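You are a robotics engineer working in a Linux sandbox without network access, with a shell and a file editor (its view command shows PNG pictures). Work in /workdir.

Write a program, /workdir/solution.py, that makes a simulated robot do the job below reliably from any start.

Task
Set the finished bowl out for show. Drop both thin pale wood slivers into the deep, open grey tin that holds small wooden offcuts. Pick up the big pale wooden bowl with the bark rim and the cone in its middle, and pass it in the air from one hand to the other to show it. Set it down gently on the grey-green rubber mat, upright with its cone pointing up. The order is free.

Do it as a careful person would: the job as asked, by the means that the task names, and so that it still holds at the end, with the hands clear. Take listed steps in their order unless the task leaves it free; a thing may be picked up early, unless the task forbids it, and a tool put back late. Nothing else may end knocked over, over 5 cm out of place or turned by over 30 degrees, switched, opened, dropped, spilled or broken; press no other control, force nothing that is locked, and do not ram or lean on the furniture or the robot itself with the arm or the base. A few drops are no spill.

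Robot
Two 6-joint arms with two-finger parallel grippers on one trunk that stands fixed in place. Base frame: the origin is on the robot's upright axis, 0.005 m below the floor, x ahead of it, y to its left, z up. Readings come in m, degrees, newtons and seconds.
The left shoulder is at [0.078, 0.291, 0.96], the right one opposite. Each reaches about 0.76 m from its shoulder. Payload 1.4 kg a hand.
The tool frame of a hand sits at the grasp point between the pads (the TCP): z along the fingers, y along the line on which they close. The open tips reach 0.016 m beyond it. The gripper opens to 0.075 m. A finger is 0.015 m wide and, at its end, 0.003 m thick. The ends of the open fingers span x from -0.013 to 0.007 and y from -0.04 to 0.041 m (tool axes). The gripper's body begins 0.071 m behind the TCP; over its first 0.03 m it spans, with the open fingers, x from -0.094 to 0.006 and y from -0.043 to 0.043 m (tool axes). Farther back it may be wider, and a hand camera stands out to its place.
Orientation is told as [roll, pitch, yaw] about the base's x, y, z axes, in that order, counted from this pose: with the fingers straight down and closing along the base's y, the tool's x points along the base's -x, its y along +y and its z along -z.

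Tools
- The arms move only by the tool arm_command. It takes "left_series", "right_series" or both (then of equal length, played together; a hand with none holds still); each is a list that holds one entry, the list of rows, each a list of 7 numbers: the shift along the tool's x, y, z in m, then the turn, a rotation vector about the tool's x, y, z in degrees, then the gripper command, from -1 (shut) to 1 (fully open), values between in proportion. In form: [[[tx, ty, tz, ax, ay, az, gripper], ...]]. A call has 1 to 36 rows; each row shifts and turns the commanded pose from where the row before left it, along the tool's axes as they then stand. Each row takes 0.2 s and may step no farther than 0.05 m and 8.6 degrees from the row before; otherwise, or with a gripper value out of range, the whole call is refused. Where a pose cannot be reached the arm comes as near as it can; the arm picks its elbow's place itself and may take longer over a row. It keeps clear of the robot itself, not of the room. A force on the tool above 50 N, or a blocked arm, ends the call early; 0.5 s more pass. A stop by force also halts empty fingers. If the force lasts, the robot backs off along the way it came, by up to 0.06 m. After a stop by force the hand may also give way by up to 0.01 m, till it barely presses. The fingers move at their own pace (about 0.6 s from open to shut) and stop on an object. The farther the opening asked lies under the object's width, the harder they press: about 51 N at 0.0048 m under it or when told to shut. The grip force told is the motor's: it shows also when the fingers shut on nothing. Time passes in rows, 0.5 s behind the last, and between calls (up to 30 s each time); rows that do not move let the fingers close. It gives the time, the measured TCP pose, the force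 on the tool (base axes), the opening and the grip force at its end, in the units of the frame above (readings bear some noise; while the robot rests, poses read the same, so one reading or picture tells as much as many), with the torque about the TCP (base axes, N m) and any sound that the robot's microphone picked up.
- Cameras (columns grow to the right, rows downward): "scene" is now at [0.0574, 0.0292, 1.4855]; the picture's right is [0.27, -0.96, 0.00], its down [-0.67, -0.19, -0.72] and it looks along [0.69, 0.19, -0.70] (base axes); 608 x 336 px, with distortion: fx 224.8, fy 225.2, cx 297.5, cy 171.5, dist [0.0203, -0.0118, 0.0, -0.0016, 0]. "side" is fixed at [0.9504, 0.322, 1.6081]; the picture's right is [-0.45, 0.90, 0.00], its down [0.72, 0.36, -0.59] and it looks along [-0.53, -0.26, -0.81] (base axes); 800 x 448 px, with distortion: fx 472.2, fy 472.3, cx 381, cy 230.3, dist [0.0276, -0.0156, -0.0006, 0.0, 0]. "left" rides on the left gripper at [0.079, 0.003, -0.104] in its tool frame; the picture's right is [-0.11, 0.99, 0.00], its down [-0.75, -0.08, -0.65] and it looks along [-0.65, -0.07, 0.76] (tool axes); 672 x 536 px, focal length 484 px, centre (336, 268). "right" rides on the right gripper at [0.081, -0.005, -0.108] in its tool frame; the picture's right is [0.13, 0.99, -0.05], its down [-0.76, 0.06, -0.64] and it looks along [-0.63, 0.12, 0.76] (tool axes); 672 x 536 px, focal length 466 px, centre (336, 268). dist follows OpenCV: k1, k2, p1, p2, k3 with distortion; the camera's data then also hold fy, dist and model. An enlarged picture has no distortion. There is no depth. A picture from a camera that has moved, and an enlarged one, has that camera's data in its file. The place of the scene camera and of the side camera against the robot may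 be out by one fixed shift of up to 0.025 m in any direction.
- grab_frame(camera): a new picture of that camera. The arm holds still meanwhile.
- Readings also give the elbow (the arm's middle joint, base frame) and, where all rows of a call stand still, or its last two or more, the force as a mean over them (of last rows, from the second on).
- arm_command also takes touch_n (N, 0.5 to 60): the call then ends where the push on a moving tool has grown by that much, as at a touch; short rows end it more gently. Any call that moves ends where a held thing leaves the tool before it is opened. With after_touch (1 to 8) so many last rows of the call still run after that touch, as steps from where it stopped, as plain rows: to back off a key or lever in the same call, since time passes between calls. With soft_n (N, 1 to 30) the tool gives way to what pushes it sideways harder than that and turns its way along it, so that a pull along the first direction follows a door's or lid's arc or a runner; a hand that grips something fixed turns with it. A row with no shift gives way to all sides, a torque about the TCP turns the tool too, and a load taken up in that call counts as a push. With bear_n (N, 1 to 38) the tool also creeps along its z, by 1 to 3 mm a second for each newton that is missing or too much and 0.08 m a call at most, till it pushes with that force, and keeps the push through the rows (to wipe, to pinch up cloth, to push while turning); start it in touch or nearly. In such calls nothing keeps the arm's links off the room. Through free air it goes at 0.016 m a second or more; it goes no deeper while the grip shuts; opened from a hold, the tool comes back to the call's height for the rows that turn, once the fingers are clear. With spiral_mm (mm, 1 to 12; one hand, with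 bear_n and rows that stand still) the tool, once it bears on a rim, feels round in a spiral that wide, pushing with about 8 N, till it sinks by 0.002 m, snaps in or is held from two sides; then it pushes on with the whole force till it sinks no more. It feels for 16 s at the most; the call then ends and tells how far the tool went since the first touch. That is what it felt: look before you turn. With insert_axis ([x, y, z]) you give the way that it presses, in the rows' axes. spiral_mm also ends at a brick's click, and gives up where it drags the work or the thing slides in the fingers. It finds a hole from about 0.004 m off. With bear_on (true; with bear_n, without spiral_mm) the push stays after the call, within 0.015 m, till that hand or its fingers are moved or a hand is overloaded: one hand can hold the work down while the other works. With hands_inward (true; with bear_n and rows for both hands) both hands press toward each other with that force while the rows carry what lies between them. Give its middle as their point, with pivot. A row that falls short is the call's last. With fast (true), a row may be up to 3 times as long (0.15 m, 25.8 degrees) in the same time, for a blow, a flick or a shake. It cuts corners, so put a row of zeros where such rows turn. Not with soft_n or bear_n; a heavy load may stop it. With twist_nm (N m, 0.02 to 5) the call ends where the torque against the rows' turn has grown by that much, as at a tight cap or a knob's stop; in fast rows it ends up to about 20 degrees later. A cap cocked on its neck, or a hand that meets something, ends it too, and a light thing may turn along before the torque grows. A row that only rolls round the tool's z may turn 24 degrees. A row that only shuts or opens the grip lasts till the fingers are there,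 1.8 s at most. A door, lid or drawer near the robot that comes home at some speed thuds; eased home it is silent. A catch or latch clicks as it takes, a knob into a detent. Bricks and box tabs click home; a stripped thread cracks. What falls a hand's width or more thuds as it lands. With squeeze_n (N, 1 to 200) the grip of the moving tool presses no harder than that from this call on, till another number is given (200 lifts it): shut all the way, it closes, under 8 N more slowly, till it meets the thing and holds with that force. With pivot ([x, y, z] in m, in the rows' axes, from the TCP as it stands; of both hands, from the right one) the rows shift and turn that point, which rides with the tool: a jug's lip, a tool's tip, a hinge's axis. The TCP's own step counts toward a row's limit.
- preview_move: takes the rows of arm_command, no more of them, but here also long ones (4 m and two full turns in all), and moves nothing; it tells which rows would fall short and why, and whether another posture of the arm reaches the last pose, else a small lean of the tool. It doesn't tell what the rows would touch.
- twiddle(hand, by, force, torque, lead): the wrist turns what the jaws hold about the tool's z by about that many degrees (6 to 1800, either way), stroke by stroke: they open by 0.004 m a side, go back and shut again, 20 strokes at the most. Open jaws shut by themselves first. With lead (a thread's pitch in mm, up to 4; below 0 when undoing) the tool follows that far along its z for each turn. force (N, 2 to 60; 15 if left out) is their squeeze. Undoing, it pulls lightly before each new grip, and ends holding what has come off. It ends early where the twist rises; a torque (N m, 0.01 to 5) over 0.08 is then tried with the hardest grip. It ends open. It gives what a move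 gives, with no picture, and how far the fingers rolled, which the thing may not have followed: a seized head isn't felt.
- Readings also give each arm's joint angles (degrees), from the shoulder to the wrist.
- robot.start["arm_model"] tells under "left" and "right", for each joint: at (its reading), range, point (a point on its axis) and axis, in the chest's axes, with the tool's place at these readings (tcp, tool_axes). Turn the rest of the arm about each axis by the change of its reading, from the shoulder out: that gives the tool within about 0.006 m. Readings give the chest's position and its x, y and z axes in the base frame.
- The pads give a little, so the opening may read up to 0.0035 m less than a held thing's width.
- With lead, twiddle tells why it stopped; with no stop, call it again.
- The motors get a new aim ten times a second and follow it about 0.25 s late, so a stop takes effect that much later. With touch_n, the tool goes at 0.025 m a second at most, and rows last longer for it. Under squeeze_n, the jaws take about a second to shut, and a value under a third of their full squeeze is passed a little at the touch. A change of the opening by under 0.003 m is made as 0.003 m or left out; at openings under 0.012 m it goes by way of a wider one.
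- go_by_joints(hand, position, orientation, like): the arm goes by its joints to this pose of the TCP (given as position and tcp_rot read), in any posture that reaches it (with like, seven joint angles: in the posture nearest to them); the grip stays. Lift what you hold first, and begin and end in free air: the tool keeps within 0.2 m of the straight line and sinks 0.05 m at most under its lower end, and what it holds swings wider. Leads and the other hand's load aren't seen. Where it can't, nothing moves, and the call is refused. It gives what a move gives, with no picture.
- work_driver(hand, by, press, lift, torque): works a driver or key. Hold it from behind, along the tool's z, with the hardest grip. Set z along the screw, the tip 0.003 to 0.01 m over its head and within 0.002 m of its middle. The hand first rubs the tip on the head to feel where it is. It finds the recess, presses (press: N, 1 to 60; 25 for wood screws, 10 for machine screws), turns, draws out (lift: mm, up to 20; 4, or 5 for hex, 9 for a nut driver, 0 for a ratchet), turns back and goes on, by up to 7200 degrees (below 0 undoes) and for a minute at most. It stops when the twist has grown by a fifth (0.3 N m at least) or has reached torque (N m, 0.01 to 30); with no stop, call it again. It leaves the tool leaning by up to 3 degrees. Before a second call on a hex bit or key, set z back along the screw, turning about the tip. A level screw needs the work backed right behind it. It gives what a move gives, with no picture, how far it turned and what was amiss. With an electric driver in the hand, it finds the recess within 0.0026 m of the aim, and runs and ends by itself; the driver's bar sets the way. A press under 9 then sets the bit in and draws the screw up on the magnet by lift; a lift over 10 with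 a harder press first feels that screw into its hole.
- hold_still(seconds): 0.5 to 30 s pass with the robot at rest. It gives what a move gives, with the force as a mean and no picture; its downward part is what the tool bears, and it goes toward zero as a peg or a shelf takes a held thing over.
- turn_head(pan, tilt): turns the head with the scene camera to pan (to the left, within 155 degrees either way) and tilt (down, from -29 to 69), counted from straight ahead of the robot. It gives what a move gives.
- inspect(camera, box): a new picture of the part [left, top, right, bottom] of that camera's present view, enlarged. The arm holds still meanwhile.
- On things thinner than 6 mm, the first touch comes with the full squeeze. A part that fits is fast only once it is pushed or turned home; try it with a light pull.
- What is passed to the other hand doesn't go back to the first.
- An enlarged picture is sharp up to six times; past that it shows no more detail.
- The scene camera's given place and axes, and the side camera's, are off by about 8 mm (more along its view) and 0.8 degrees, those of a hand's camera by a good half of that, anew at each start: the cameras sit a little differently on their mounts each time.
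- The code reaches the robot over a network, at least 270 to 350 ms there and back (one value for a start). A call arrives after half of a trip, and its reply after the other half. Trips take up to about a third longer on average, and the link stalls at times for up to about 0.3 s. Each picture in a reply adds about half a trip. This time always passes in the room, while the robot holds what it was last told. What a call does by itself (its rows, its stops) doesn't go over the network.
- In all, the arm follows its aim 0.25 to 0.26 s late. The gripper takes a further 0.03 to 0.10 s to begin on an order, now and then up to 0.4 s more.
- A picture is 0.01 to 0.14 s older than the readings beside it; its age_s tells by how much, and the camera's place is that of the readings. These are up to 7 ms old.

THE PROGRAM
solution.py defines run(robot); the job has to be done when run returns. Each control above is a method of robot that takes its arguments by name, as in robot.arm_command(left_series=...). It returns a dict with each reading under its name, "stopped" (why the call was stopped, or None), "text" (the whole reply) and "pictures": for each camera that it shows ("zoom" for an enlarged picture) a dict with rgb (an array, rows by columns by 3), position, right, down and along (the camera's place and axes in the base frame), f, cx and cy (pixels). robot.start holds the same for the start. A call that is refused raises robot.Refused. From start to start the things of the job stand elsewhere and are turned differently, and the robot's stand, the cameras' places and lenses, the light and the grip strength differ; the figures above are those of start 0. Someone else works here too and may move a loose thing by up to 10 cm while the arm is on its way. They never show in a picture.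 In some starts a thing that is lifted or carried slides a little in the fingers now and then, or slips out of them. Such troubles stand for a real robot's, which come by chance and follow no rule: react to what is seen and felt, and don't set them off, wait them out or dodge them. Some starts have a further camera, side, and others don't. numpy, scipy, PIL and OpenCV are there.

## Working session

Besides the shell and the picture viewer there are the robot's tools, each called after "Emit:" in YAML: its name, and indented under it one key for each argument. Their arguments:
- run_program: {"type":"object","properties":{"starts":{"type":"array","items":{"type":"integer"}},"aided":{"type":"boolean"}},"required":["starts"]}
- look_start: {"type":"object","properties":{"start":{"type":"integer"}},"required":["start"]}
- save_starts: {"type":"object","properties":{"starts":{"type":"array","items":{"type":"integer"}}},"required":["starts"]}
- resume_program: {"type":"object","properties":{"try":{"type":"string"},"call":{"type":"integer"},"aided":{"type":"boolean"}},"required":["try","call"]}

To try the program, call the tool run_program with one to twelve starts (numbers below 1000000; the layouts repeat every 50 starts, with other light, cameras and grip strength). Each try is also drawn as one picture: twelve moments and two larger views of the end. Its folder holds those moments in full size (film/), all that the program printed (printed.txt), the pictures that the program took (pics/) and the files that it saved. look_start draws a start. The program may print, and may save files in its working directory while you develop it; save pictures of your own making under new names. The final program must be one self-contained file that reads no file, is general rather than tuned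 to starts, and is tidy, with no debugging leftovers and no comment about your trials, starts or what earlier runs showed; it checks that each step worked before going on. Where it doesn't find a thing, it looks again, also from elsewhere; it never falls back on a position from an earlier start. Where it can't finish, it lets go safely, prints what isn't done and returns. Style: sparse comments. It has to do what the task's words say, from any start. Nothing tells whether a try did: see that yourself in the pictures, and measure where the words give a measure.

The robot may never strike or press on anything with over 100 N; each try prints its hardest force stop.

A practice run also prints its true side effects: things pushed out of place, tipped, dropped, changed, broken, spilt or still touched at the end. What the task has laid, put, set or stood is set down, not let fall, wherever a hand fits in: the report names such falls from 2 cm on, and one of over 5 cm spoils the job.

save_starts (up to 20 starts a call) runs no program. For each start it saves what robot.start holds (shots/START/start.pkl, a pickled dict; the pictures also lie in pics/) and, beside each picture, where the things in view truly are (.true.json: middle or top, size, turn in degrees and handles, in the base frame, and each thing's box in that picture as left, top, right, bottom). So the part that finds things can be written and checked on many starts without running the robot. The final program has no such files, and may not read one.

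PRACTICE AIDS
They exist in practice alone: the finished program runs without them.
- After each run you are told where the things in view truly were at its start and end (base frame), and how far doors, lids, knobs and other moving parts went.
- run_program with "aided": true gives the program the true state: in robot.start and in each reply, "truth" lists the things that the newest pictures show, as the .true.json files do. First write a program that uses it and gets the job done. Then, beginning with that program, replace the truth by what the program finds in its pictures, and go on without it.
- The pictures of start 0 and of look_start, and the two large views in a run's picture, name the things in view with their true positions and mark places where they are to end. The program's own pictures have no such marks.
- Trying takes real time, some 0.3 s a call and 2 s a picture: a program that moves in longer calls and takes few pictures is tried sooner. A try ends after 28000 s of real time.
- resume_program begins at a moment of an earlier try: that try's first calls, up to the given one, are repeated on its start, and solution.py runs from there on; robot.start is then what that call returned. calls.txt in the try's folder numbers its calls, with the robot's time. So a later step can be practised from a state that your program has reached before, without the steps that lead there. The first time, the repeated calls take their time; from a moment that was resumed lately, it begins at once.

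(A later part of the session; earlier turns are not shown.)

```bash
cd /workdir && sed -n 1,620p solution.py
```

```text
"""Drop the two slivers into the scrap tin, pass the bowl between the hands and stand it on the mat.

The things' places and the errors of cameras and arms are estimated together, by fitting outlines
to the pictures. Lengths are in metres and angles in degrees; a pose is a pair (place, axes).
"""
import itertools

import cv2
import numpy as np
from scipy import ndimage
from scipy.spatial import cKDTree
from scipy.spatial.transform import Rotation

UP = np.array([0.0, 0.0, 1.0])
FLAT = np.array([1.0, 1.0, 0.0])
DOWN = np.diag([-1.0, 1.0, -1.0])
SAME = np.zeros(3), np.eye(3)

WIDEST = 0.075
PARKED = np.array([-65.0, -20.0, 100.0, 78.0, 90.0, 0.0])
PLATE_FRONT, PLATE_TOP = 0.17, 0.88
CLEAR_HEIGHT, FARTHEST = 1.0, 0.72
TIP = np.array([0.003, 0.0, 0.016])
STIFFNESS = np.array([80.0, 80.0, 80.0, 10.0, 10.0, 10.0])  # N m per radian
# A fingertip as its hand's camera sees it, in tool axes with y counted from the pad.
FINGER_OUTLINE = np.array([[6, 10.8, -20], [6, 6.9, -8], [6, 5, 4], [5.2, 3.3, 16], [5.2, 0.2, 16],
                           [-6.9, 0, 12], [-11.8, 0, 6], [-19.5, 0, -3]]) / 1000
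# A finger's cross sections: their z, the x of their far edge and their thickness.
FINGER_SECTIONS = np.array([[16, -6, 3.5], [-12, -27, 8], [-30, -41, 16], [-68, -70, 32]]) / 1000

USUAL_HEIGHT = 0.8
MAT_THICKNESS = 0.005
SLIVER_THICKNESS = 0.004
TIN_RADIUS, TIN_DEPTH = 0.047, 0.058
# The bowl's rough proportions, in mean radii of its rim, and the rise of its wall.
CONE_HEIGHT, MOUTH_RADIUS, RIM_HEIGHT, WALL_RISE = 0.85, 0.18, 0.565, 0.52
LYING_TILT, FOOT_RADIUS = 32, 0.037
BOWL_WEIGHT = 5.0  # N, a first guess

PINCH_OPENING, NARROW_OPENING, RIM_OPENING = 0.034, 0.024, 0.05
GRIP_DEPTH, STAND_OFF = 0.023, 0.07
CARRY_HEIGHT, SHOW_HEIGHT = 0.05, 0.07


class Setback(Exception):
    """A step did not work out."""


def first(entry):
    return entry[0]


def unit(v):
    v = np.asarray(v, float)
    return v / np.maximum(np.linalg.norm(v, axis=-1, keepdims=True), 1e-12)


def rotation(vector):
    return cv2.Rodrigues(np.radians(np.asarray(vector, float)))[0]


def rotation_vector(R):
    return Rotation.from_matrix(R).as_rotvec(degrees=True)


def toward(angle):
    angle = np.radians(angle)
    return np.stack([np.cos(angle), np.sin(angle), np.zeros_like(angle)], -1)


def heading(v):
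    return np.degrees(np.arctan2(v[1], v[0]))


def wrap(angle):
    return (angle + 180) % 360 - 180


def compose(a, b):
    return a[0] + a[1] @ b[0], a[1] @ b[1]


def inverse(a):
    return -a[1].T @ a[0], a[1].T


def small_pose(six):
    return six[:3], rotation(six[3:])


def shifted(pose, by):
    return pose[0] + by, pose[1]


def backed_off(pose, by):
    return shifted(pose, -by * pose[1][:, 2])


def tucked(swing):
    """Joint angles of an arm that is drawn in, with its first joint at this angle."""
    return np.append(swing, PARKED[1:])


def tips_at(point, axes):
    return point - axes @ TIP, axes


def span(a, b):
    """How far apart two poses are, with a degree counted as six millimetres."""
    return max(np.linalg.norm(b[0] - a[0]), 0.006 * np.linalg.norm(rotation_vector(a[1].T @ b[1])))


def subdivide(corners, step):
    pieces = [np.linspace(a, b, 2 + int(np.abs(b - a).max() / step))[1:] for a, b in zip(corners, corners[1:])]
    return np.vstack([corners[0], *pieces])


def shortfall(value, wanted):
    return max(0.0, 1 - value / wanted) ** 2


def leaning(yaw, lean, tilt=0.0):
    """Tool axes with the fingers down, leaning toward the heading yaw and tilted across it."""
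    return rotation(UP * yaw) @ rotation([tilt, 0, 0]) @ rotation([0, -lean, 0]) @ DOWN


def level_grid(low, high, step, z):
    x, y = np.meshgrid(np.arange(low[0], high[0], step), np.arange(low[1], high[1], step))
    return np.stack([x, y, np.full_like(x, z)], -1)


def sample(image, uv):
    """The picture's values at these pixels, zero outside it."""
    uv = np.clip(uv, -9999, 9999).astype(np.float32)
    values = cv2.remap(image, uv.reshape(-1, uv.shape[-2], 2), None, cv2.INTER_LINEAR)
    return values.reshape(uv.shape[:-1] + image.shape[2:])


def disc(diameter):
    return cv2.getStructuringElement(cv2.MORPH_ELLIPSE, (diameter, diameter))


def best_run(gains):
    """The stretch with the greatest sum."""
    total = np.cumsum(np.append(0, gains))
    end = (total - np.minimum.accumulate(total)).argmax()
    return slice(total[:end + 1].argmin(), end)


def peaks(score, apart, count):
    found = np.argwhere(score == ndimage.maximum_filter(score, apart))
    return sorted(map(tuple, found), key=lambda at: -score[at])[:count]


class View:
    """A picture and its camera. A hand's camera comes with the hand that carries it."""

    def __init__(self, picture, belief, camera, hand=None):
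        self.belief, self.camera, self.hand = belief, camera, hand
        self.rgb = cv2.GaussianBlur(np.asarray(picture["rgb"], np.float32), (0, 0), 0.7)
        self.light = np.log(self.rgb[..., :2].mean(2) + 20)
        self.f = np.array([picture["f"], picture.get("fy", picture["f"])], float)
        self.c = np.array([picture["cx"], picture["cy"]], float) - 0.5
        self.dist = np.array(picture.get("dist", np.zeros(5)), float)
        axes = np.array([picture["right"], picture["down"], picture["along"]], float).T
        self.given = np.array(picture["position"], float), Rotation.from_matrix(axes).as_matrix()
        self.unknowns = [camera]
        if hand:
            self.q, self.opening = hand.q.copy(), hand.width
            self.given = compose(inverse(hand.arm.pose(hand.q)), self.given)
            self.unknowns += [camera + part for part in (" joints", " tool", " play")]
        self.free = np.zeros(self.light.shape, np.float32)
        self.free[2:-2, 2:-2] = 1
        self.place()

    def place(self):
        pose = compose(self.given, small_pose(self.belief[self.camera]))
        if self.hand:
            self.tool = self.hand.pose(self.q)
            pose = compose(self.tool, pose)
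        self.p, self.R = pose

    def project(self, points):
        d = (np.asarray(points, float) - self.p) @ self.R
        n = d[..., :2] / np.maximum(d[..., 2:], 1e-3)
        if self.dist.any():
            k1, k2, p1, p2, k3 = self.dist
            x, y = np.clip(n[..., 0], -2, 2), np.clip(n[..., 1], -2, 2)
            r = np.minimum(x * x + y * y, 3.0)
            shear = np.stack([2 * p1 * x * y + p2 * (r + 2 * x * x), p1 * (r + 2 * y * y) + 2 * p2 * x * y], -1)
            n = n * (1 + k1 * r + k2 * r * r + k3 * r ** 3)[..., None] + shear
        return n * self.f + self.c

    def behind(self, points, z):
        """Where the rays through these points meet the height z."""
        rays = points - self.p
        return self.p + rays * ((z - self.p[2]) / np.minimum(rays[..., 2], -1e-3))[..., None]

    def on_level(self, uv, z):
        """The same for the rays through these pixels of an undistorted picture."""
        n = (np.asarray(uv, float) - self.c) / self.f
        return self.behind(self.p + np.concatenate([n, np.ones_like(n[..., :1])], -1) @ self.R.T, z)

    def pixels_per_metre(self, point):
        return self.f[0] / max((point - self.p) @ self.R[:, 2], 0.03)

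    def colours(self, points):
        return sample(self.rgb, self.project(points))

    def sees(self, points):
        return sample(self.free, self.project(points)) > 0.99

    def silhouette(self, points, grow=0):
        mask = np.zeros(self.free.shape, np.uint8)
        points = points[(points - self.p) @ self.R[:, 2] > 0.02]
        if len(points) > 2:
            hull = cv2.convexHull(np.clip(self.project(points), -9999, 9999).round().astype(np.int32))
            cv2.fillConvexPoly(mask, hull, 1)
            cv2.polylines(mask, [hull], True, 1, 1 + 2 * grow)
        return mask > 0

    def hide(self, points, grow=2):
        self.free[self.silhouette(points, grow)] = 0

    def finger_outline(self):
        points, tangents = [], []
        for side in (1, -1):
            corners = (FINGER_OUTLINE + [0, self.opening / 2, 0]) * [1, side, 1]
            for a, b in zip(corners, corners[1:]):
                points += list(np.linspace(a, b, 7)[1:-1])
                tangents += [side * unit(b - a)] * 5
        return self.tool[0] + points @ self.tool[1].T, tangents @ self.tool[1].T

    def hide_gripper(self):
        p, R = self.tool
        for side in (1, -1):
            for (z0, x0, y0), (z1, x1, y1) in zip(FINGER_SECTIONS, FINGER_SECTIONS[1:]):
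                corners = [(x, side * (self.opening / 2 + y), z) for z, far, thick in ((z0, x0, y0), (z1, x1, y1))
                           for x in (0.006, far) for y in (0, thick)]
                self.hide(p + corners @ R.T, 4)
        self.hide(p + list(itertools.product((0.01, -0.094), (-0.11, 0.11), (-0.066, -0.13))) @ R.T, 4)

    def trace(self, points, tangents):
        """Pixels of an outline and its normals, which point to its right: the brighter side."""
        uv = self.project(points)
        along = unit(self.project(points + 1e-4 * tangents) - uv)
        return uv, along[..., ::-1] * [-1, 1]

    def contrast(self, uv, normal, reach):
        bright, dark = uv + reach * normal, uv - reach * normal
        seen = np.minimum(sample(self.free, bright), sample(self.free, dark)) > 0.99
        return (sample(self.light, bright) - sample(self.light, dark)) * seen

    def edges(self, uv, normal, width):
        """How far along each normal the best edge lies, and whether there is one."""
        steps = np.linspace(-width, width, 2 * int(min(4 * width, 30)) + 1)
        rise = self.contrast(uv[:, None] + steps[:, None] * normal[:, None], normal[:, None], 1.2)
        best = (rise * (1 - 0.4 * (steps / width) ** 2)).argmax(1)
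        return steps[best], (rise[np.arange(len(uv)), best] > 0.055) & (np.abs(steps[best]) < width)


class Belief:
    """One Gaussian estimate over named groups of unknowns."""

    def __init__(self):
        self.mean, self.cov, self.slots = np.zeros(0), np.zeros((0, 0)), {}
        self.random = np.random.default_rng(0)

    def __getitem__(self, name):
        return self.mean[self.slots[name]]

    def __setitem__(self, name, value):
        self.mean[self.slots[name]] = value

    def __contains__(self, name):
        return name in self.slots

    def spread(self, name):
        return np.sqrt(self.cov.diagonal()[self.slots[name]])

    def assume(self, name, value, spread):
        if name not in self.slots:
            self.slots[name] = len(self.mean) + np.arange(len(spread))
            self.mean, self.cov = np.pad(self.mean, (0, len(spread))), np.pad(self.cov, (0, len(spread)))
        slots = self.slots[name]
        self.mean[slots], self.cov[slots], self.cov[:, slots] = value, 0, 0
        self.loosen(name, spread)

    def loosen(self, name, spread):
        self.cov[self.slots[name], self.slots[name]] += np.square(spread)

    def loosen_along(self, name, direction):
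        self.cov[np.ix_(self.slots[name], self.slots[name])] += np.outer(direction, direction)

    def first_fitting(self, candidates, fits):
        """Try the candidates in turn, and keep only what the first that fits has changed."""
        for candidate in candidates:
            saved = self.mean.copy(), self.cov.copy(), dict(self.slots)
            if fits(candidate):
                return True
            self.mean, self.cov, self.slots = saved
        return False

    def fit(self, view, names, outline, rough=0.0006, need=0.55):
        """Update from the edges along outline(), which gives points and tangents good to `rough`.

        Returns the share of the visible outline that was found, or 0 and changes nothing.
        """
        slots = np.concatenate([self.slots[name] for name in view.unknowns + names])
        root = np.linalg.cholesky(self.cov[np.ix_(slots, slots)] + 1e-12 * np.eye(len(slots)))
        prior, gain = self.mean, np.linalg.solve(root, self.cov[slots]).T

        def trace(u):
            self.mean = prior + gain @ u
            view.place()
            return view.trace(*outline())

        view.place()
        points = outline()[0]
        seen = view.sees(points)
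        if seen.sum() < 12:
            return 0.0
        noise = np.hypot(0.5, rough * view.pixels_per_metre(np.median(points[seen], 0)))
        u, information, share = EdgeSearch(view, trace, noise).solve(len(slots))
        if share < need or u @ u > 45:
            trace(0 * u)
            return 0.0
        trace(u)
        self.cov = self.cov + gain @ (np.linalg.inv(information) - np.eye(len(u))) @ gain.T
        return share


class EdgeSearch:
    """Finds the unknowns u, standard normal beforehand, that lay trace(u) on a picture's edges."""

    def __init__(self, view, trace, noise):
        self.view, self.trace, self.noise = view, trace, noise

    def linearise(self, u):
        self.origin = u
        self.uv, self.normal = self.trace(u)
        self.slope = np.stack([(self.trace(u + 0.01 * e)[0] - self.uv) / 0.01 for e in np.eye(len(u))], -1)
        inside = (np.abs(self.uv / self.view.free.shape[::-1] - 0.5) < 0.6).all(1)
        self.slope[~inside] = 0
        _, sizes, modes = np.linalg.svd(self.slope.reshape(-1, len(u)), full_matrices=False)
        return sizes / np.sqrt(max(inside.sum(), 1)), modes

    def pixels(self, u):
        return self.uv + np.tensordot(u - self.origin, self.slope, (-1, -1))

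    def score(self, u, reach):
        rise = np.clip(self.view.contrast(self.pixels(u), self.normal, reach), -0.3, 0.3)
        return rise.mean(-1) * np.exp(-0.008 * (u * u).sum(-1))

    def refine(self, u, widths):
        across = np.einsum("ni,nik->nk", self.normal, self.slope)
        for width in widths:
            uv = self.pixels(u)
            offset, found = self.view.edges(uv, self.normal, width)
            wanted, scale = offset + across @ u, max(self.noise, width / 4)
            for _ in range(3):
                # Neighbouring edge points err together, so they count as twenty at the most.
                weight = found / (scale ** 2 + (wanted - across @ u) ** 2 / 2) * 20 / max(found.sum(), 40)
                information = np.eye(len(u)) + (across.T * weight) @ across
                u = np.linalg.solve(information, (across.T * weight) @ wanted)
        matched = found & (np.abs(wanted - across @ u) < 2 * self.noise)
        return u, information, matched.sum() / max((sample(self.view.free, uv) > 0.99).sum(), 20)

    def solve(self, count):
        sizes, modes = self.linearise(np.zeros(count))
        fine, trials = 3 * self.noise, []
        for start in np.outer([0, -1, 1, -2, 2] if sizes[0] > 25 else [0], modes[0]):
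            sizes, modes = self.linearise(start)
            spread = np.minimum(1.3, 25 / np.maximum(sizes[:8], 1e-6))
            guesses = start + self.view.belief.random.normal(size=(2500, len(spread))) * spread @ modes[:8]
            reach = np.clip(sizes[0] / 3, 2, 7)
            for guess in [start, *guesses[np.argsort(-self.score(guesses, reach))[:8]]]:
                u = self.refine(guess, [fine + 2 * reach, fine + reach, fine + 1, fine])[0]
                trials.append((self.score(u, 1.5 * self.noise + 0.5), u))
        u = max(trials, key=lambda trial: trial[0])[1]
        for width in (fine + 4, fine + 1, fine):
            self.linearise(u)
            u, information, share = self.refine(u, [width])
        return u, information, share


class Arm:
    """Kinematics of one arm."""

    def __init__(self, model, chest):
        used = [0, 1, 3, 4, 5, 6]
        at, point, axis = (np.array(model[key], float)[used] for key in ("at", "point", "axis"))
        self.low, self.high = np.array(model["range"], float)[used].T
        self.side = -np.sign(axis[0, 2])
        self.foot = np.array(chest) + [point[0, 0], point[0, 1], point[1, 2]]
        self.offset = np.linalg.norm((point[1] - point[0])[:2])
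        self.upper = np.linalg.norm(point[2] - point[1])
        forearm = point[3] - point[2]
        self.fore = np.linalg.norm(forearm)
        self.crook = np.degrees(np.arctan2(forearm @ np.cross(axis[1], UP), forearm[2])) - at[1] - at[2]
        wrist = point[4] + axis[4] * ((point[3] - point[4]) @ axis[4])
        self.link = np.linalg.norm(wrist - point[3])
        self.tool = np.array(model["tool_axes"]) @ (np.array(model["tcp"]) - wrist)

    def chain(self, q):
        """Shoulder, elbow, both wrist points and TCP, and the tool's axes."""
        plane = rotation(-self.side * q[0] * UP)
        pitch = q[1] + q[2] + q[3]
        angles = np.radians([q[1], q[1] + q[2] + self.crook, pitch])
        links = np.outer(np.sin(angles), plane[:, 0]) + np.outer(np.cos(angles), UP)
        links *= np.array([[self.upper], [self.fore], [self.link]])
        R = (plane @ rotation([0, pitch - 180, 0]) @ rotation([self.side * (q[4] - 90), 0, 0])
             @ rotation(self.side * q[5] * UP) @ DOWN)
        return np.cumsum([self.foot + self.offset * plane[:, 0], *links, R @ self.tool], axis=0), R

    def pose(self, q):
        points, R = self.chain(q)
        return points[-1], R

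    def joints(self, p, R):
        """Joint angles for a tool pose, whatever their ranges; the arm is stretched if it is too far."""
        w = p - R @ self.tool - self.foot
        M = rotation(-heading(w) * UP) @ R @ DOWN
        pitch = np.arctan2(M[0, 2], M[2, 2]) + np.pi
        swing, roll = np.degrees([-np.arcsin(np.clip(M[1, 2], -1, 1)), np.arctan2(M[1, 0], M[1, 1])])
        r = np.hypot(w[0], w[1]) - self.offset - self.link * np.sin(pitch)
        z = w[2] - self.link * np.cos(pitch)
        c = np.clip((r * r + z * z - self.upper ** 2 - self.fore ** 2) / (2 * self.upper * self.fore), -1, 1)
        bend = np.arccos(c)
        shoulder = np.degrees(np.arctan2(r, z) - np.arctan2(self.fore * np.sin(bend), self.upper + self.fore * c))
        elbow = np.degrees(bend) - self.crook
        return np.array([-self.side * heading(w), shoulder, elbow, np.degrees(pitch) - shoulder - elbow,
                         90 + self.side * swing, self.side * roll])

    def margin(self, q):
        """Degrees left to the nearest joint end, or to a stretched or folded elbow."""
        return min((q - self.low).min(), (self.high - q).min(), (q[2] + self.crook - 18) / 2, 160 - q[2])

    def within(self, q):
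        """The nearest joint angles that the arm can take."""
        low = np.maximum(self.low + 0.3, [-360, -360, 10 - self.crook, -360, -360, -360])
        return np.clip(q, low, self.high - 0.3)

    def sag(self, q, held):
        """Degrees that each joint gives for each newton of a bowl held at this pose from the tool."""
        centre = held[0] + 0.045 * held[1][:, 2]
        (shoulder, elbow, wrist, knuckle, tcp), R = self.chain(q)
        across = toward(90 - self.side * q[0])
        axes = [UP, across, across, across, self.side * np.cross(unit(knuckle - wrist), across), -self.side * R[:, 2]]
        pivots = np.array([self.foot, shoulder, elbow, wrist, knuckle, tcp - R[:, 0] * self.tool[0]])
        return -np.degrees(np.cross(axes, tcp + R @ centre - pivots)[:, 2] / STIFFNESS)


class Hand:
    """One arm: its readings, what it was told, what it bears and where it truly is."""

    def __init__(self, name, start, belief):
        self.name, self.belief = name, belief
        self.arm = Arm(start["arm_model"][name], start["chest position"])
        belief.assume(name, 0, [0.003, 0.003, 0.006, 0.4, 0.4, 0.4])
        belief.assume(name + " joints", 0, [0.5, 0.5, 0.5, 1.2, 1.2, 1.2])
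        belief.assume(name + " tool", 0, [0.004, 0.004, 0.004, 2.0, 2.0, 3.5])
        self.forget_play()
        self.weight, self.held = 0.0, None
        self.read(start)
        self.opening = self.width
        self.resume()

    def read(self, reply):
        axes = Rotation.from_euler("xyz", reply[self.name + "_tcp_rot"], degrees=True).as_matrix() @ DOWN
        self.q = self.arm.joints(np.array(reply[self.name + "_position"]), axes)
        self.width = reply[self.name + "_grip_width"]

    def forget_play(self):
        self.belief.assume(self.name + " play", 0, [0.0012] * 3 + [0.35] * 3)

    @property
    def parked(self):
        return np.abs(self.aim - PARKED).max() < 2

    @property
    def holding(self):
        return self.opening == 0 and 0.0006 < self.width < 0.035

    def resume(self):
        """Take the readings as the aim, as after a call that was cut short."""
        self.aim, self.trim = self.q.copy(), np.zeros(6)
        self.weight *= self.holding
        self.told = self.arm.pose(self.command())

    def command(self):
        """The joint angles to ask for so that the loaded arm comes to its aim."""
        sag = self.weight and self.weight * self.arm.sag(self.aim, self.held)
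        return self.arm.within(self.aim + self.trim - sag)

    def borne(self):
        """The weight on the hand, from how far its joints give."""
        sag = self.arm.sag(self.q, self.held)
        return (self.q - self.arm.joints(*self.told)) @ sag / (sag @ sag)

    def tool_error(self):
        return small_pose(self.belief[self.name + " tool"] + self.belief[self.name + " play"])

    def pose(self, q=None):
        q = self.q if q is None else q
        return compose(self.arm.pose(q + self.belief[self.name + " joints"]), self.tool_error())

    def solve(self, pose):
        return self.arm.joints(*compose(pose, inverse(self.tool_error()))) - self.belief[self.name + " joints"]

    def line(self, goal, held=SAME):
        """Joint angles that take the tool, or what it holds at this pose, straight to the goal."""
        start = compose(self.pose(self.aim), held)
        turn = rotation_vector(goal[1] @ start[1].T)
        poses = [(start[0] + t * (goal[0] - start[0]), rotation(t * turn) @ start[1])
                 for t in np.linspace(0, 1, 2 + int(span(start, goal) / 0.02))[1:]]
        return [self.solve(compose(pose, inverse(held))) for pose in poses]

    def as_far_as(self, goal):
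        """As much of the straight way to the goal as the joints allow."""
        return list(itertools.takewhile(lambda q: self.arm.margin(q) > -1, self.line(goal)))

    def balls(self, q, opening):
        """Centres and radii of balls that fill the fingers (the first four), the hand and the arm."""
        points, _ = self.arm.chain(q)
        p, R = self.pose(q)
        half = opening / 2
        pairs = [(-0.003, half + 0.002, 0.004, 0.01), (-0.016, half + 0.006, -0.03, 0.02),
                 (-0.015, half + 0.018, -0.072, 0.026), (-0.07, half + 0.018, -0.076, 0.026),
                 (-0.044, 0.055, -0.09, 0.025)]
        body = np.array([(x, side * y, z, r) for x, y, z, r in pairs for side in (1, -1)]
                        + [(-0.044, 0, -0.11, 0.042), (-0.044, 0, -0.166, 0.045), (0.088, 0, -0.112, 0.028),
                           (0.035, 0, -0.12, 0.018)])
        across = toward(90 - self.arm.side * q[0])
        motor = points[3] + 0.05 * np.cross(unit(points[3] - points[2]), across)
        crook = points[2] + 0.85 * rotation(-self.arm.crook * across) @ (points[1] - points[2])
        links = np.vstack([motor, np.linspace(points[2], crook, 6), np.linspace(points[1], points[0], 6)[:4]])
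        return np.vstack([p + body[:, :3] @ R.T, links]), np.append(body[:, 3], np.full(len(links), 0.045))

    def surface(self, scale=1.0):
        """Points all round each of the arm's balls."""
        centres, radii = self.balls(self.q, self.width)
        ways = unit([way for way in itertools.product((-1, 0, 1), repeat=3) if any(way)])
        return centres[:, None] + scale * radii[:, None, None] * ways


class Leg:
    """One hand's part in a move: through these joint angles, to this load and opening."""

    def __init__(self, hand, path=(), weight=None, opening=None, trim=None):
        self.hand = hand
        self.path = subdivide([hand.aim, *hand.arm.within(path if len(path) else [hand.aim])], 4)
        poses = [hand.arm.pose(q) for q in self.path]
        self.marks = np.cumsum([0] + [span(a, b) + 1e-6 for a, b in zip(poses, poses[1:])])
        self.length = self.marks[-1]
        opening = hand.opening if opening is None else opening
        self.ends = [(hand.weight, hand.weight if weight is None else weight),
                     (opening if len(path) else hand.opening, opening),
                     (hand.trim, hand.trim * np.exp(-(self.length / 0.05) ** 2) if trim is None else trim)]

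    def row(self, share):
        """Advance the hand's aim to this share of the way, and give the row that does so."""
        hand = self.hand
        hand.aim = np.array([np.interp(share * self.length, self.marks, angles) for angles in self.path.T])
        hand.weight, hand.opening, hand.trim = (a + (b - a) * share for a, b in self.ends)
        before, hand.told = hand.told, hand.arm.pose(hand.command())
        shift, turn = compose(inverse(before), hand.told)
        return [*shift.tolist(), *rotation_vector(turn).tolist(), float(np.clip(2 * hand.opening / WIDEST - 1, -1, 1))]


class Body:
    """Moves the arms and takes the pictures."""

    def __init__(self, robot, belief):
        self.robot, self.belief = robot, belief
        self.hands = [Hand(name, robot.start, belief) for name in ("left", "right")]
        belief.assume("scene", 0, [0.012, 0.012, 0.015, 0.7, 0.7, 0.7])
        self.overview = self.gaze = None

    def read(self, reply):
        for hand in self.hands:
            hand.read(reply)

    def move(self, *legs, speed=0.2, seconds=0.6, rest=1, **options):
        """Play the legs together, easing in and out."""
        rows = max(seconds, max(leg.length for leg in legs) / speed) / 0.2
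        calls = int(np.ceil(rows / 28))
        ramp = np.arange(int(np.ceil(rows / calls)) + 3) / 3 + 1 / 6
        pace = np.tile(np.minimum(1, np.minimum(ramp, ramp[::-1])), calls)
        for shares in np.split(np.cumsum(pace) / np.cumsum(pace)[-1], calls):
            series = {leg.hand.name + "_series": [[leg.row(share) for share in [*shares, *[shares[-1]] * rest]]]
                      for leg in legs}
            try:
                reply = self.robot.arm_command(**series, **options)
                trouble = reply["stopped"] or next((key for key in reply if "as far as" in key), None)
            except self.robot.Refused as refusal:
                reply, trouble = self.robot.hold_still(seconds=0.5), str(refusal)
            self.read(reply)
            if trouble:
                for leg in legs:
                    self.resume(leg.hand)
                raise Setback(f"a move was cut short: {trouble}")

    def resume(self, hand):
        """Give the arm a known aim again, where it now is."""
        hand.resume()
        p, R = hand.told
        try:
            self.read(self.robot.go_by_joints(
                hand=hand.name, position=p.tolist(), like=np.insert(hand.q, 2, 0).tolist(),
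                orientation=Rotation.from_matrix(R @ DOWN).as_euler("xyz", degrees=True).tolist()))
        except self.robot.Refused:
            hand.told = hand.arm.pose(hand.q)

    def settle(self, hand, within=0.002):
        """Trim the command until the readings agree with the aim."""
        for _ in range(3):
            if np.linalg.norm(hand.pose()[0] - hand.pose(hand.aim)[0]) < within:
                break
            self.move(Leg(hand, trim=np.clip(hand.trim + 0.9 * (hand.aim - hand.q), -3, 3)), seconds=0.2)
```

```bash
cd /workdir && sed -n 620,1150p solution.py
```

```text
            self.move(Leg(hand, trim=np.clip(hand.trim + 0.9 * (hand.aim - hand.q), -3, 3)), seconds=0.2)

    def hide_arms(self, view):
        for hand in self.hands:
            if hand is not view.hand:
                for ball in hand.surface(1.4):
                    view.hide(ball)
        return view

    def look_around(self, pan, tilt):
        if self.gaze != (pan, tilt):
            self.read(self.robot.turn_head(pan=pan, tilt=tilt))
            self.belief.loosen("scene", [0.002] * 3 + [0.1] * 3)
            self.gaze = pan, tilt
        self.overview = View(self.robot.grab_frame(camera="scene")["pictures"]["scene"], self.belief, "scene")
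        return self.hide_arms(self.overview)

    def zoom(self, middle, reach):
        """An enlarged picture from the head of what lies round this place."""
        self.overview.place()
        uv = self.overview.project(middle + reach * toward(np.arange(0.0, 360.0, 30.0)))
        size = np.array(self.overview.free.shape[::-1])
        low = np.clip(uv.min(0), 0, size - 20)
        box = np.append(low, np.clip(uv.max(0), low + 20, size)).astype(int).tolist()
        picture = self.robot.inspect(camera="scene", box=box)["pictures"]["zoom"]
        self.belief.loosen("scene", [0.0002] * 3 + [0.02] * 3)
        return self.hide_arms(View(picture, self.belief, "scene"))

    def look_from(self, hand):
        """A picture from the hand, whose camera is first set right by the fingers that it shows."""
        hand.forget_play()
        view = View(self.robot.grab_frame(camera=hand.name)["pictures"][hand.name], self.belief, hand.name, hand)
        if hand.opening > 0:
            self.belief.fit(view, [], view.finger_outline, rough=0.0002, need=0.7)
        view.hide_gripper()
        return self.hide_arms(view)


def ring(radius, z, angles):
    """Points and tangents of a level arc about the origin, brighter outside."""
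    return toward(angles) * np.reshape(radius, (-1, 1)) + UP * np.reshape(z, (-1, 1)), toward(angles + 90)


def tint(rgb):
    """Warmth (red over blue) and redness (red over green), as logarithms."""
    level = np.log(rgb + 8)
    return level[..., :1] - level[..., :0:-1]


class Bench:
    """What stands on the bench, and how it is found in pictures."""

    ANGLES = np.arange(0.0, 360.0, 2.0)

    def __init__(self, belief):
        self.belief = belief
        self.radii = self.flaws = self.top = self.eye = None
        self.clutter, self.tried_grips = np.zeros((0, 3)), []

    @property
    def height(self):
        return self.belief["mat"][2] - MAT_THICKNESS if "mat" in self.belief else PLATE_TOP

    @property
    def mat(self):
        return self.belief["mat"][:3]

    @property
    def tin(self):
        """The middle of the tin's mouth."""
        x, y, _, depth = self.belief["tin"]
        return np.array([x, y, self.height + depth])

    @property
    def bowl(self):
        """The pose of the bowl's foot."""
        x, y, z, roll, pitch, yaw = self.belief["bowl"]
        return np.array([x, y, self.height + z]), rotation([roll, pitch, 0]) @ rotation(UP * yaw)

    def expect_bowl(self, pose, shift, turn):
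        p, R = pose
        axis = np.cross(UP, R[:, 2])
        tilt = unit(axis) * np.degrees(np.arctan2(np.linalg.norm(axis), R[2, 2]))
        yaw = heading((rotation(-tilt) @ R)[:, 0])
        spread = np.append(np.ones(3) * shift, np.ones(3) * turn)
        self.belief.assume("bowl", [p[0], p[1], p[2] - self.height, tilt[0], tilt[1], yaw], spread)

    def below(self, pose):
        """The pose in which the bowl would stand right below this one."""
        z = self.mat[2] if self.on_mat(pose[0], grow=0.02) else self.height
        return pose[0] * FLAT + z * UP, rotation(UP * heading(pose[1][:, 0]))

    def wood_colour(self, view):
        """The colour of the bench top in this picture."""
        grid = level_grid([0.38, -0.45], [0.75, 0.6], 0.008, self.height)
        colours = view.colours(grid)[view.sees(grid)]
        if len(colours) < 50:
            colours = view.rgb.reshape(-1, 3)[::50]
        warm = colours[colours[:, 0] >= np.percentile(colours[:, 0], 90) * 0.7]
        return np.median(warm, 0)

    def on_mat(self, point, grow=0.0):
        yaw, length, width = self.belief["mat"][3:]
        return (np.abs((point - self.mat) @ rotation(UP * yaw))[:2] < [length / 2 + grow, width / 2 + grow]).all()

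    def mat_corners(self):
        yaw, length, width = self.belief["mat"][3:]
        corners = np.array([[1, -1, 0], [1, 1, 0], [-1, 1, 0], [-1, -1, 0]]) * [length / 2, width / 2, 0]
        return self.mat + corners @ rotation(UP * yaw).T

    def expect_mat(self, eye, middle, yaw, side):
        """Take it that the mat lies about here, at a distance from the eye that is yet to be found."""
        self.belief.assume("mat", [*middle, yaw, side, side], [0.006, 0.006, 0.0001, 3, 0.006, 0.006])
        self.belief.loosen_along("mat", np.array([*(middle - eye), 0, side, side]) * 0.08)

    def fit_mat(self, view, need=0.55):
        along = np.linspace(0.04, 0.96, 24)[:, None, None]
        corners = self.mat_corners()
        facing = (np.cross(np.roll(corners, -1, 0) - corners, UP) * (view.p - corners)).sum(1) > 0

        def outline():
            starts = self.mat_corners()
            sides = np.roll(starts, -1, 0) - starts
            points = starts + along * sides - np.outer(facing, UP) * MAT_THICKNESS
            return points.reshape(-1, 3), np.tile(unit(sides), (len(along), 1))
        return self.belief.fit(view, ["mat"], outline, need=need)

    def spot_mats(self, view):
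        """Dark, even squares on wood, as if at a usual bench height: middle, turn and side of the likeliest."""
        step, band, found = 0.005, 4, []
        plan = level_grid([-0.6, -0.6], [0.6, 0.6], step, 0.0)
        for yaw in range(-45, 45, 5):
            grid = plan @ rotation(UP * yaw).T + [0.5, 0.0, USUAL_HEIGHT]
            light = sample(view.light, view.project(grid))
            warmth = tint(view.colours(grid))[..., 0]
            woodiness = light + warmth
            allowed = view.sees(grid) & (np.abs(grid[..., 0] - 0.55) < 0.3)
            for side in range(31, 63, 2):
                inner = cv2.blur(woodiness, (side - 2, side - 2))
                uneven = np.sqrt(np.maximum(cv2.blur(woodiness ** 2, (side - 2, side - 2)) - inner ** 2, 0))
                rises = []
                for axis, way in itertools.product((0, 1), (1, -1)):
                    strip = cv2.blur(woodiness, (band - 1, side) if axis else (side, band - 1))
                    rises.append(np.roll(strip, way * ((side + band) // 2), axis)
                                 - np.roll(strip, way * ((side - band) // 2), axis))
                score = (np.min(rises, 0) + 0.5 * np.mean(rises, 0) - uneven) * allowed
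                at = np.unravel_index(score.argmax(), score.shape)
                found.append((score[at], grid[at], yaw, side * step))
        best = []
        for score, middle, yaw, side in sorted(found, key=first, reverse=True):
            if score > 0.15 and all(np.linalg.norm(middle - other[0]) > 0.1 for other in best):
                best.append((middle, yaw, side))
        return best[:3]

    def track_mat(self, view):
        """Follow the mat by as much of it as shows; tells whether it has been moved."""
        step, wood, found = 0.003, self.wood_colour(view), []
        _, _, _, yaw, length, width = self.belief["mat"]
        plan = level_grid([-0.3, -0.3], [0.3, 0.3], step, 0.0)
        distance, window = np.linalg.norm(plan, axis=-1), (int(length / step) | 1, int(width / step) | 1)
        for turn in range(-30, 31, 5):
            grid = self.mat + plan @ rotation(UP * (yaw + turn)).T
            colours = view.colours(grid)
            rubber = (tint(colours)[..., 0] < tint(wood)[0] - 0.22) & (colours[..., 0] < 0.85 * wood[0])
            counts = view.sees(grid) & self.on_top(grid, 0.03)
            area = cv2.blur((2.0 * rubber - 1) * counts, window) * length * width
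            score = area - 0.002 * distance - 1e-5 * abs(turn) - (distance > 0.15)
            if turn == 0:
                unmoved = area[distance < 0.008].max()
            found.append((score.max(), grid[np.unravel_index(score.argmax(), score.shape)], yaw + turn))
        score, middle, yaw = max(found, key=first)
        moved = score > unmoved + 0.0006
        if moved:
            self.belief["mat"] = [*middle, yaw, length, width]
            self.belief.loosen("mat", [0.008, 0.008, 0, 4, 0, 0])
        self.fit_mat(view)
        return moved

    @staticmethod
    def tin_outline(radius, depth, away):
        """The far wall against the bright lip, the lip against the near wall, and that against the bench."""
        far = ring(radius - 0.002, depth, np.linspace(-100, 100, 40) + away)
        near = ring(radius, depth - 0.002, np.linspace(120, 240, 24) + away)
        foot = ring(radius - 0.001, 0.0, np.linspace(100, 260, 24) + away)
        return np.vstack([far[0], near[0], foot[0]]), np.vstack([far[1], -near[1], foot[1]])

    def fit_tin(self, view, need=0.5):
        away = heading(self.tin - view.p)

        def outline():
            x, y, radius, depth = self.belief["tin"]
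            points, tangents = self.tin_outline(radius, depth, away)
            return points + [x, y, self.height], tangents
        return self.belief.fit(view, ["mat", "tin"], outline, rough=0.0008, need=need)

    def spot_tins(self, view):
        """Places where something with a round, dark and grey mouth stands, likeliest first."""
        wood = self.wood_colour(view)
        grey = np.clip((tint(wood)[0] - tint(view.rgb)[..., 0]) / 0.3, 0, 1)
        dark = np.clip(np.log(wood[0] / (view.rgb[..., 0] + 1)) / 0.6, 0, 1)
        tinny = cv2.GaussianBlur((dark * (0.5 + 0.5 * grey) * view.free).astype(np.float32), (0, 0), 0.7)
        tinny[view.silhouette(self.mat_corners())] *= 0.4
        grid = level_grid([0.25, -0.75], [FARTHEST, 0.75], 0.007, self.height + TIN_DEPTH)
        circles = [grid[:, :, None] + size * TIN_RADIUS * toward(self.ANGLES[::10]) for size in (0.77, 1.28)]
        inside, around = np.sort(sample(tinny, view.project(circles)))
        contrast = inside[..., :13].mean(-1) - around[..., :14].mean(-1)
        score = contrast - 0.5 * np.linalg.norm((grid - self.mat) * FLAT, axis=-1)
        return [grid[at] for at in peaks(score, 13, 6) if contrast[at] > 0.2]

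    def holds_offcuts(self, view):
        """Whether the tin is deep, grey inside and has bits of wood in it."""
        _, _, radius, depth = self.belief["tin"]
        grid = level_grid([-radius] * 2, [radius] * 2, 0.0015, 0.0)
        warmth = tint(view.colours(self.tin + grid))[np.linalg.norm(grid, axis=-1) < 0.85 * radius, 0]
        wood = tint(self.wood_colour(view))[0]
        grey = np.percentile(warmth, 35)
        return depth > 0.8 * radius and wood - grey > 0.2 and (warmth > (grey + wood) / 2).mean() > 0.015

    def tin_points(self):
        _, _, radius, depth = self.belief["tin"]
        return np.vstack([self.tin + ring(radius, -z, self.ANGLES[::7])[0] for z in np.linspace(0, depth, 5)])

    def rim(self):
        """The line where the bark meets the inside of the bowl, in the bowl's own axes."""
        _, _, x, y, z, size = self.belief["form"]
        radii = self.radii * size
        return ring(radii, z + WALL_RISE * (radii - radii.mean()), self.ANGLES)[0] + [x, y, 0]

    def shown_rim(self, eye):
        """Which points of the rim the bowl itself does not hide from this place."""
        cone, mouth = self.belief["form"][:2]
        rim = self.rim()
        sight = unit(compose(inverse(self.bowl), (eye, np.eye(3)))[0] - rim)
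        rays = rim[:, None] + sight[:, None] * np.arange(0.015, 0.33, 0.01)[:, None]
        radius = np.hypot(rays[..., 0], rays[..., 1])
        beside = rim[np.round(heading(rays.T).T / 2).astype(int) % len(rim)]
        inward = np.hypot(beside[..., 0], beside[..., 1]) - radius
        in_wall = (inward > -0.008) & (rays[..., 2] < beside[..., 2] - WALL_RISE * inward + 0.002)
        in_cone = (rays[..., 2] < cone + 0.003) & (radius < mouth + 0.008 + 0.45 * (cone - rays[..., 2]))
        return ~(in_wall | in_cone).any(1)

    def bowl_outline(self, shown, with_mouth):
        """Points and tangents of this part of the rim, and of the cone's mouth, in the bowl's own axes."""
        cone, mouth = self.belief["form"][:2]
        rim = self.rim()
        outline = np.array([rim, unit(np.roll(rim, 2, 0) - np.roll(rim, -2, 0))])[:, shown]
        return np.hstack([outline, ring(mouth, cone, self.ANGLES[::3])]) if with_mouth else outline

    def fit_bowl(self, view, need=0.55):
        p, R = self.bowl
        from_above = unit(view.p - p - R[:, 2] * self.belief["form"][0]) @ R[:, 2] > 0.3
        shown = self.shown_rim(view.p)

        def outline():
            place, axes = self.bowl
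            points, tangents = self.bowl_outline(shown, from_above) @ axes.T
            return place + points, tangents
        return shown.any() and self.belief.fit(view, ["mat", "bowl", "form"], outline, rough=0.001, need=need)

    def spot_lying_bowls(self, view):
        """Poses near its last one in which the bowl may lie on its wall, likeliest first."""
        p, R = self.below(self.bowl)
        feet = level_grid(p - 0.15, p + 0.15, 0.006, p[2] + FOOT_RADIUS * np.sin(np.radians(LYING_TILT))).reshape(-1, 3)
        outline, reach, found = self.bowl_outline(slice(None), True)[:, ::5], 0.004 * view.pixels_per_metre(p), []
        for way, turn in itertools.product(range(0, 360, 15), range(-40, 41, 10)):
            axes = rotation(LYING_TILT * toward(way)) @ rotation(UP * turn) @ R
            points, tangents = outline @ axes.T
            score = np.clip(view.contrast(*view.trace(feet[:, None] + points, tangents), reach), 0, 0.3).mean(1)
            found.append((score.max(), (feet[score.argmax()], axes)))
        return [pose for _, pose in sorted(found, key=first, reverse=True)[:4]]

    def rim_grips(self):
        """Tool poses that clamp the wall, in the bowl's axes, each with a measure of its drawbacks."""
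        grips, rim = [], self.rim()
        for index in range(0, len(rim), 5):
            angle = self.ANGLES[index]
            drawback = (self.radii[index] - self.radii.min()) / 0.04
            drawback += 20 * shortfall(np.abs(wrap(self.flaws - angle)).min(initial=180), 30)
            drawback += sum(shortfall(abs(wrap(heading(grip[0]) - angle)), 45) for grip in self.tried_grips) ** 3
            inward = -unit(toward(angle) + WALL_RISE * UP)
            normal = unit(UP - WALL_RISE * toward(angle))
            for flip in (1, -1):
                axes = np.stack([flip * np.cross(normal, inward), flip * normal, inward], 1)
                grips.append(((rim[index] + GRIP_DEPTH * inward - 0.005 * normal, axes), drawback))
        return grips

    def bowl_points(self, pose):
        """Points all over the bowl's underside, rim and cone."""
        rim = self.rim()[::3]
        cone, mouth = self.belief["form"][:2]
        edge = rim + 0.006 * toward(self.ANGLES[::3])
        wall = [edge - (toward(self.ANGLES[::3]) + WALL_RISE * UP) * inward - 0.008 * UP
                for inward in (0, 0.02, 0.04, 0.06)]
        points = np.vstack([rim, *wall, ring(mouth + 0.003, cone, self.ANGLES[::12])[0]])
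        return pose[0] + points @ pose[1].T

    def follow_rim(self, view, mouth, size):
        """Follow the bark round the cone whose mouth shows at this pixel: foot, radii and clearness."""
        foot = view.on_level(mouth, self.height + CONE_HEIGHT * size) - UP * CONE_HEIGHT * size
        radii = size * np.arange(0.68, 1.4, 0.008)
        spokes = toward(self.ANGLES)[:, None] * radii[:, None]
        points = foot + spokes + UP * (RIM_HEIGHT * size + WALL_RISE * (radii - size))[:, None]
        light = sample(view.light, view.project(points))
        fall = np.roll(light, 2, 1) - np.roll(light, -2, 1)
        dimmed = np.maximum.accumulate(light, 1) - np.roll(light, 3, 1)
        gain = (np.clip(fall, -0.1, 0.25) + 0.1 * fall - 0.5 * np.clip(dimmed - 0.1, 0, 0.4))
        gain *= ndimage.minimum_filter1d(view.sees(points), 7, 1)
        gain[:, :3] = gain[:, -3:] = 0
        jumps = 0.012 * np.abs(np.subtract.outer(*[np.arange(len(radii))] * 2)) ** 1.5
        total, choices, count = np.zeros(len(radii)), [], len(self.ANGLES)
        for row in np.vstack([gain[-30:], gain, gain[:30]]):
            options = total - jumps
            choices.append(options.argmax(1))
            total = options.max(1) + row
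        path = [total.argmax()]
        for choice in choices[:0:-1]:
            path.append(choice[path[-1]])
        path = np.array(path[::-1][30:30 + count])
        return foot, radii[path], (gain[np.arange(count), path] > 0.08).mean()

    def spot_bowls(self, view, low, high):
        """Dark mouths in pale wood with bark all round them: their places, likeliest first."""
        size = 0.14
        grid = level_grid(low, high, 0.004, self.height + CONE_HEIGHT * size)
        light = sample(view.light, view.project(grid))
        soft = cv2.GaussianBlur(light, (0, 0), 1.0)
        around = [np.roll(soft, np.round(10 * toward(angle)[:2]).astype(int), (0, 1)) for angle in self.ANGLES[::15]]
        hollow = cv2.filter2D(light, -1, disc(13) / disc(13).sum())
        score = (0.7 * np.mean(around, 0) + 0.3 * np.min(around, 0) - hollow)
        score *= ndimage.minimum_filter(view.sees(grid), 11)
        found = [(self.follow_rim(view, view.project(grid[at]), size)[2], grid[at])
                 for at in peaks(score, 15, 6) if score[at] > 0.15]
        return [mouth for _, mouth in sorted(found, key=first, reverse=True)]

    def find_bowl(self, view, mouth):
        """Measure the standing bowl whose cone opens at about this place; the first time, learn its form."""
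        self.belief.assume("mouth", [*mouth[:2], 0.025], [0.006, 0.006, 0.003])

        def outline():
            x, y, radius = self.belief["mouth"]
            points, tangents = ring(radius, mouth[2], self.ANGLES[::3])
            return points + [x, y, 0], tangents
        if not self.belief.fit(view, ["mouth"], outline, need=0.7):
            return False
        x, y, radius = self.belief["mouth"]
        pixel, size = view.project([x, y, mouth[2]]), radius / MOUTH_RADIUS
        for _ in range(3):
            foot, radii, clearness = self.follow_rim(view, pixel, size)
            size = radii.mean()
        if clearness < 0.75 or not 0.1 < size < 0.19:
            return False
        if "form" in self.belief:
            misfits = [np.abs(np.roll(self.radii, k) - radii).mean() for k in range(len(radii))]
            self.expect_bowl((foot, rotation(UP * self.ANGLES[np.argmin(misfits)])), [0.006, 0.006, 0.003], 2.5)
            return self.fit_bowl(view, need=0.7)
        self.radii = ndimage.gaussian_filter1d(radii, 1.5, mode="wrap")
        self.belief.assume("form", [CONE_HEIGHT * size, radius, 0, 0, RIM_HEIGHT * size, 1],
                           [0.003, 0.002, 0.002, 0.002, 0.003, 0.02])
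        self.expect_bowl((foot, np.eye(3)), [0.008, 0.008, 0.001], 0.1)
        inward = (toward(self.ANGLES) + WALL_RISE * UP)[:, None] * np.linspace(0.008, 0.025, 8)[:, None]
        wall = sample(view.light, view.project(foot + self.rim()[:, None] - inward)).mean(1)
        stained = ndimage.median_filter(wall, 25, mode="wrap") - wall > 0.15
        notched = ndimage.median_filter(radii, 17, mode="wrap") - radii > 0.006
        self.flaws = self.ANGLES[stained | notched]
        return self.fit_bowl(view)

    def on_top(self, points, margin):
        """Whether these points lie over the bench top, at least so far from its edges."""
        corner, axes, size = self.top
        inward = (points - corner) @ axes.T
        return ((inward > margin) & (inward < size - margin)).all(-1)

    def find_top(self, view, bare):
        """Find the oblong that best covers the bare wood, and give points all over its inner part."""
        best = -np.inf, None
        for yaw in range(-24, 25, 2):
            grid = level_grid([0.1, -1.1], [0.9, 1.1], 0.0125, self.height) @ rotation(UP * yaw).T
            gain = (sample(bare.astype(np.float32), view.project(grid)) - 0.5) * view.sees(grid)
            rows = slice(len(grid) * 2 // 5, len(grid) * 2 // 3)
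            for _ in range(2):
                columns = best_run(gain[rows].sum(0))
                rows = best_run(gain[:, columns].sum(1))
            best = max(best, (gain[rows, columns].sum(), grid[rows, columns]), key=first)
        top = best[1]
        sides = np.array([top[0, -1], top[-1, 0]]) - top[0, 0]
        self.top = top[0, 0], unit(sides), np.array([np.inf, np.linalg.norm(sides[1])])
        return top[2:-2, 3:].reshape(-1, 3)

    def known_things(self, view):
        mask = view.silhouette(self.mat_corners(), 3)
        if "tin" in self.belief:
            mask |= view.silhouette(self.tin_points(), 3)
        if "bowl" in self.belief:
            points = self.bowl_points(self.bowl)
            mask |= view.silhouette(np.vstack([points, points * FLAT + self.height * UP]), 4)
        return mask

    def map_clutter(self, view):
        """Stack up points wherever something other than plain wood rises from the bench top."""
        wood, known = self.wood_colour(view), self.known_things(view)
        off_tint = np.abs(tint(view.rgb) - tint(wood)) / [0.16, 0.075]
        glaring = view.rgb[..., 0] > 245
        bare = (off_tint.max(-1) < 1 + glaring) & (view.rgb[..., 0] > 0.45 * wood[0]) | known
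        top = self.find_top(view, bare)
        edges = (cv2.morphologyEx(view.light, cv2.MORPH_GRADIENT, disc(3)) > 0.13) & view.silhouette(top) & ~known
        bare &= cv2.morphologyEx(edges * view.free, cv2.MORPH_CLOSE, disc(11)) == 0
        columns = top[:, None] + UP * np.arange(0.01, 0.3, 0.015)[:, None]
        evidence = sample((0.35 - bare) * view.free, view.project(columns))
        # Against the room behind the bench, a thing cannot be told from nothing.
        evidence[~self.on_top(view.behind(columns, self.height), 0)] = 0.02
        filled = np.arange(columns.shape[1]) <= evidence.cumsum(1).argmax(1)[:, None]
        self.clutter, self.eye = columns[filled & (evidence[:, :2].min(1) > 0.05)[:, None]], view.p

    def spot_slivers(self, view, middle, reach, expected=False):
        """Thin pale strips that lie on the mat or the bench: middle, heading and length, clearest first.

        An expected one may be in shadow or cut off by the picture's border.
        """
        grid = level_grid(middle[:2] - reach, middle[:2] + reach, 0.001, self.mat[2] + SLIVER_THICKNESS / 2)
        rgb, wood = view.colours(grid), self.wood_colour(view)
        pale = np.log(rgb.min(-1) + 8)
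        rise = pale - cv2.morphologyEx(pale, cv2.MORPH_OPEN, disc(21))
        mask = (rise > np.maximum(0.55 * cv2.dilate(rise, disc(9)), 0.2)) & view.sees(grid)
        labels, _ = ndimage.label(ndimage.binary_opening(mask, np.ones((2, 2))))
        pictured, found = np.pad(rgb.any(-1)[1:-1, 1:-1], 1), []
        for label, box in enumerate(ndimage.find_objects(labels), 1):
            box = tuple(slice(max(s.start - 9, 0), s.stop + 9) for s in box)
            blob = labels[box] == label
            border = ndimage.binary_dilation(blob, iterations=8) & ~ndimage.binary_dilation(blob, iterations=4)
            if not 90 < blob.sum() < 1100 or not (expected or pictured[box][border].all()):
                continue
            centre = grid[box][blob].mean(0)
            spreads, axes = np.linalg.eigh(np.cov(grid[box][blob][:, :2].T))
            width, length = np.sqrt(13 * np.abs(spreads))
            colour = np.median(rgb[box][blob], 0)
            clearness = np.median(pale[box][blob]) - np.percentile(pale[box][border], 80)
            slender = 0.022 < length < 0.09 and width < min(0.016, length / 2.2)
            white = tint(colour)[0] < tint(wood)[0] - 0.15 and clearness > 0.17
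            bright = expected or self.on_mat(centre) or colour[1] > 1.05 * wood[1]
            if slender and white and bright and self.on_top(centre, 0) and centre[0] < FARTHEST:
                if not self.on_mat(centre):
                    centre = view.behind(centre, self.height + SLIVER_THICKNESS / 2)
                found.append((clearness, centre, heading(axes[:, 1]), length))
        return [entry[1:] for entry in sorted(found, key=first, reverse=True)]


class Scout:
    """Looks for the things and keeps track of them."""

    GAZES = (0, 55), (25, 50), (-25, 50), (0, 42)

    def __init__(self, body, bench):
        self.body, self.bench, self.belief = body, bench, bench.belief
        self.pan = 0

    def face(self, point):
        self.pan = int(np.clip(heading(point), -20, 20))

    def look(self, gaze=GAZES[0]):
        return self.body.look_around(self.pan + gaze[0], gaze[1])

    def search(self, spot, fits):
        """Try what spot() makes out in the head's view, turning the head until something fits."""
        return any(self.belief.first_fitting(spot(self.look(gaze)), fits) for gaze in self.GAZES)

    def behind_things(self, view, tin=True):
        if "bowl" in self.belief:
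            view.hide(self.bench.bowl_points(self.bench.bowl), 4)
        if tin and "tin" in self.belief:
            view.hide(self.bench.tin_points(), 4)
        return view

    def find_mat(self):
        def fits(found):
            self.bench.expect_mat(self.body.overview.p, *found)
            return self.bench.fit_mat(self.body.zoom(found[0], 0.85 * found[2]), need=0.75)
        return self.search(self.bench.spot_mats, fits)

    def mat_moved(self):
        return self.bench.track_mat(self.behind_things(self.body.zoom(self.bench.mat, 0.27)))

    def find_tin(self):
        def fits(place):
            self.belief.assume("tin", [*place[:2], TIN_RADIUS, TIN_DEPTH], [0.014, 0.014, 0.004, 0.006])
            view = self.behind_things(self.body.zoom(self.bench.tin - TIN_DEPTH / 2 * UP, 0.11), tin=False)
            return self.bench.fit_tin(view, need=0.72) and self.bench.holds_offcuts(view)
        last_seen = [self.bench.tin] if "tin" in self.belief else []
        return self.search(lambda view: self.bench.spot_tins(view) + last_seen, fits)

    def find_standing_bowl(self):
        def spot(_):
            return self.bench.spot_bowls(self.body.zoom(self.bench.mat, 0.45), [0.2, -0.8], [0.9, 0.8])
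        return self.search(spot, lambda mouth: self.bench.find_bowl(self.body.zoom(mouth - 0.04 * UP, 0.21), mouth))

    def find_lying_bowl(self):
        def fits(pose):
            self.bench.expect_bowl(pose, 0.008, 5)
            return self.bench.fit_bowl(self.body.zoom(pose[0] + 0.07 * UP, 0.22), need=0.8)
        return self.search(lambda _: self.bench.spot_lying_bowls(self.body.zoom(self.bench.bowl[0], 0.35)), fits)

    def survey(self):
        """Find everything anew; tells whether the tin and the bowl were seen."""
        bowl = self.find_standing_bowl() or "bowl" in self.belief and self.find_lying_bowl()
        tin = self.find_tin()
        self.bench.map_clutter(self.look())
        if self.mat_moved():
            self.bench.map_clutter(self.body.overview)
        return tin, bowl

    def bowl_in_place(self, spreads=(None,)):
        """Whether the head finds the bowl where it is expected; None if the arms hide it."""
        def fits(spread):
            if spread:
                self.bench.expect_bowl(pose, *spread)
            return self.bench.fit_bowl(view, need=0.65)
        pose = self.bench.bowl
        view = self.body.zoom(pose[0] + 0.07 * UP, 0.22)
        if view.sees(self.bench.bowl_points(pose)).mean() > 0.4:
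            return self.belief.first_fitting(spreads, fits)
        return None

    def follow_bowl(self, hand):
        """Measure how the bowl sits in this hand."""
        if not hand.holding:
            raise Setback("the bowl has slipped out")
        self.bench.expect_bowl(compose(hand.pose(), hand.held), 0.006, 2.5)
        if self.bowl_in_place([None, (0.012, 7), (0.025, 12)]) is False:
            raise Setback("the bowl does not sit in the hand as it did")
        hand.held = compose(inverse(hand.pose()), self.bench.bowl)

    def slivers(self, wanted):
```

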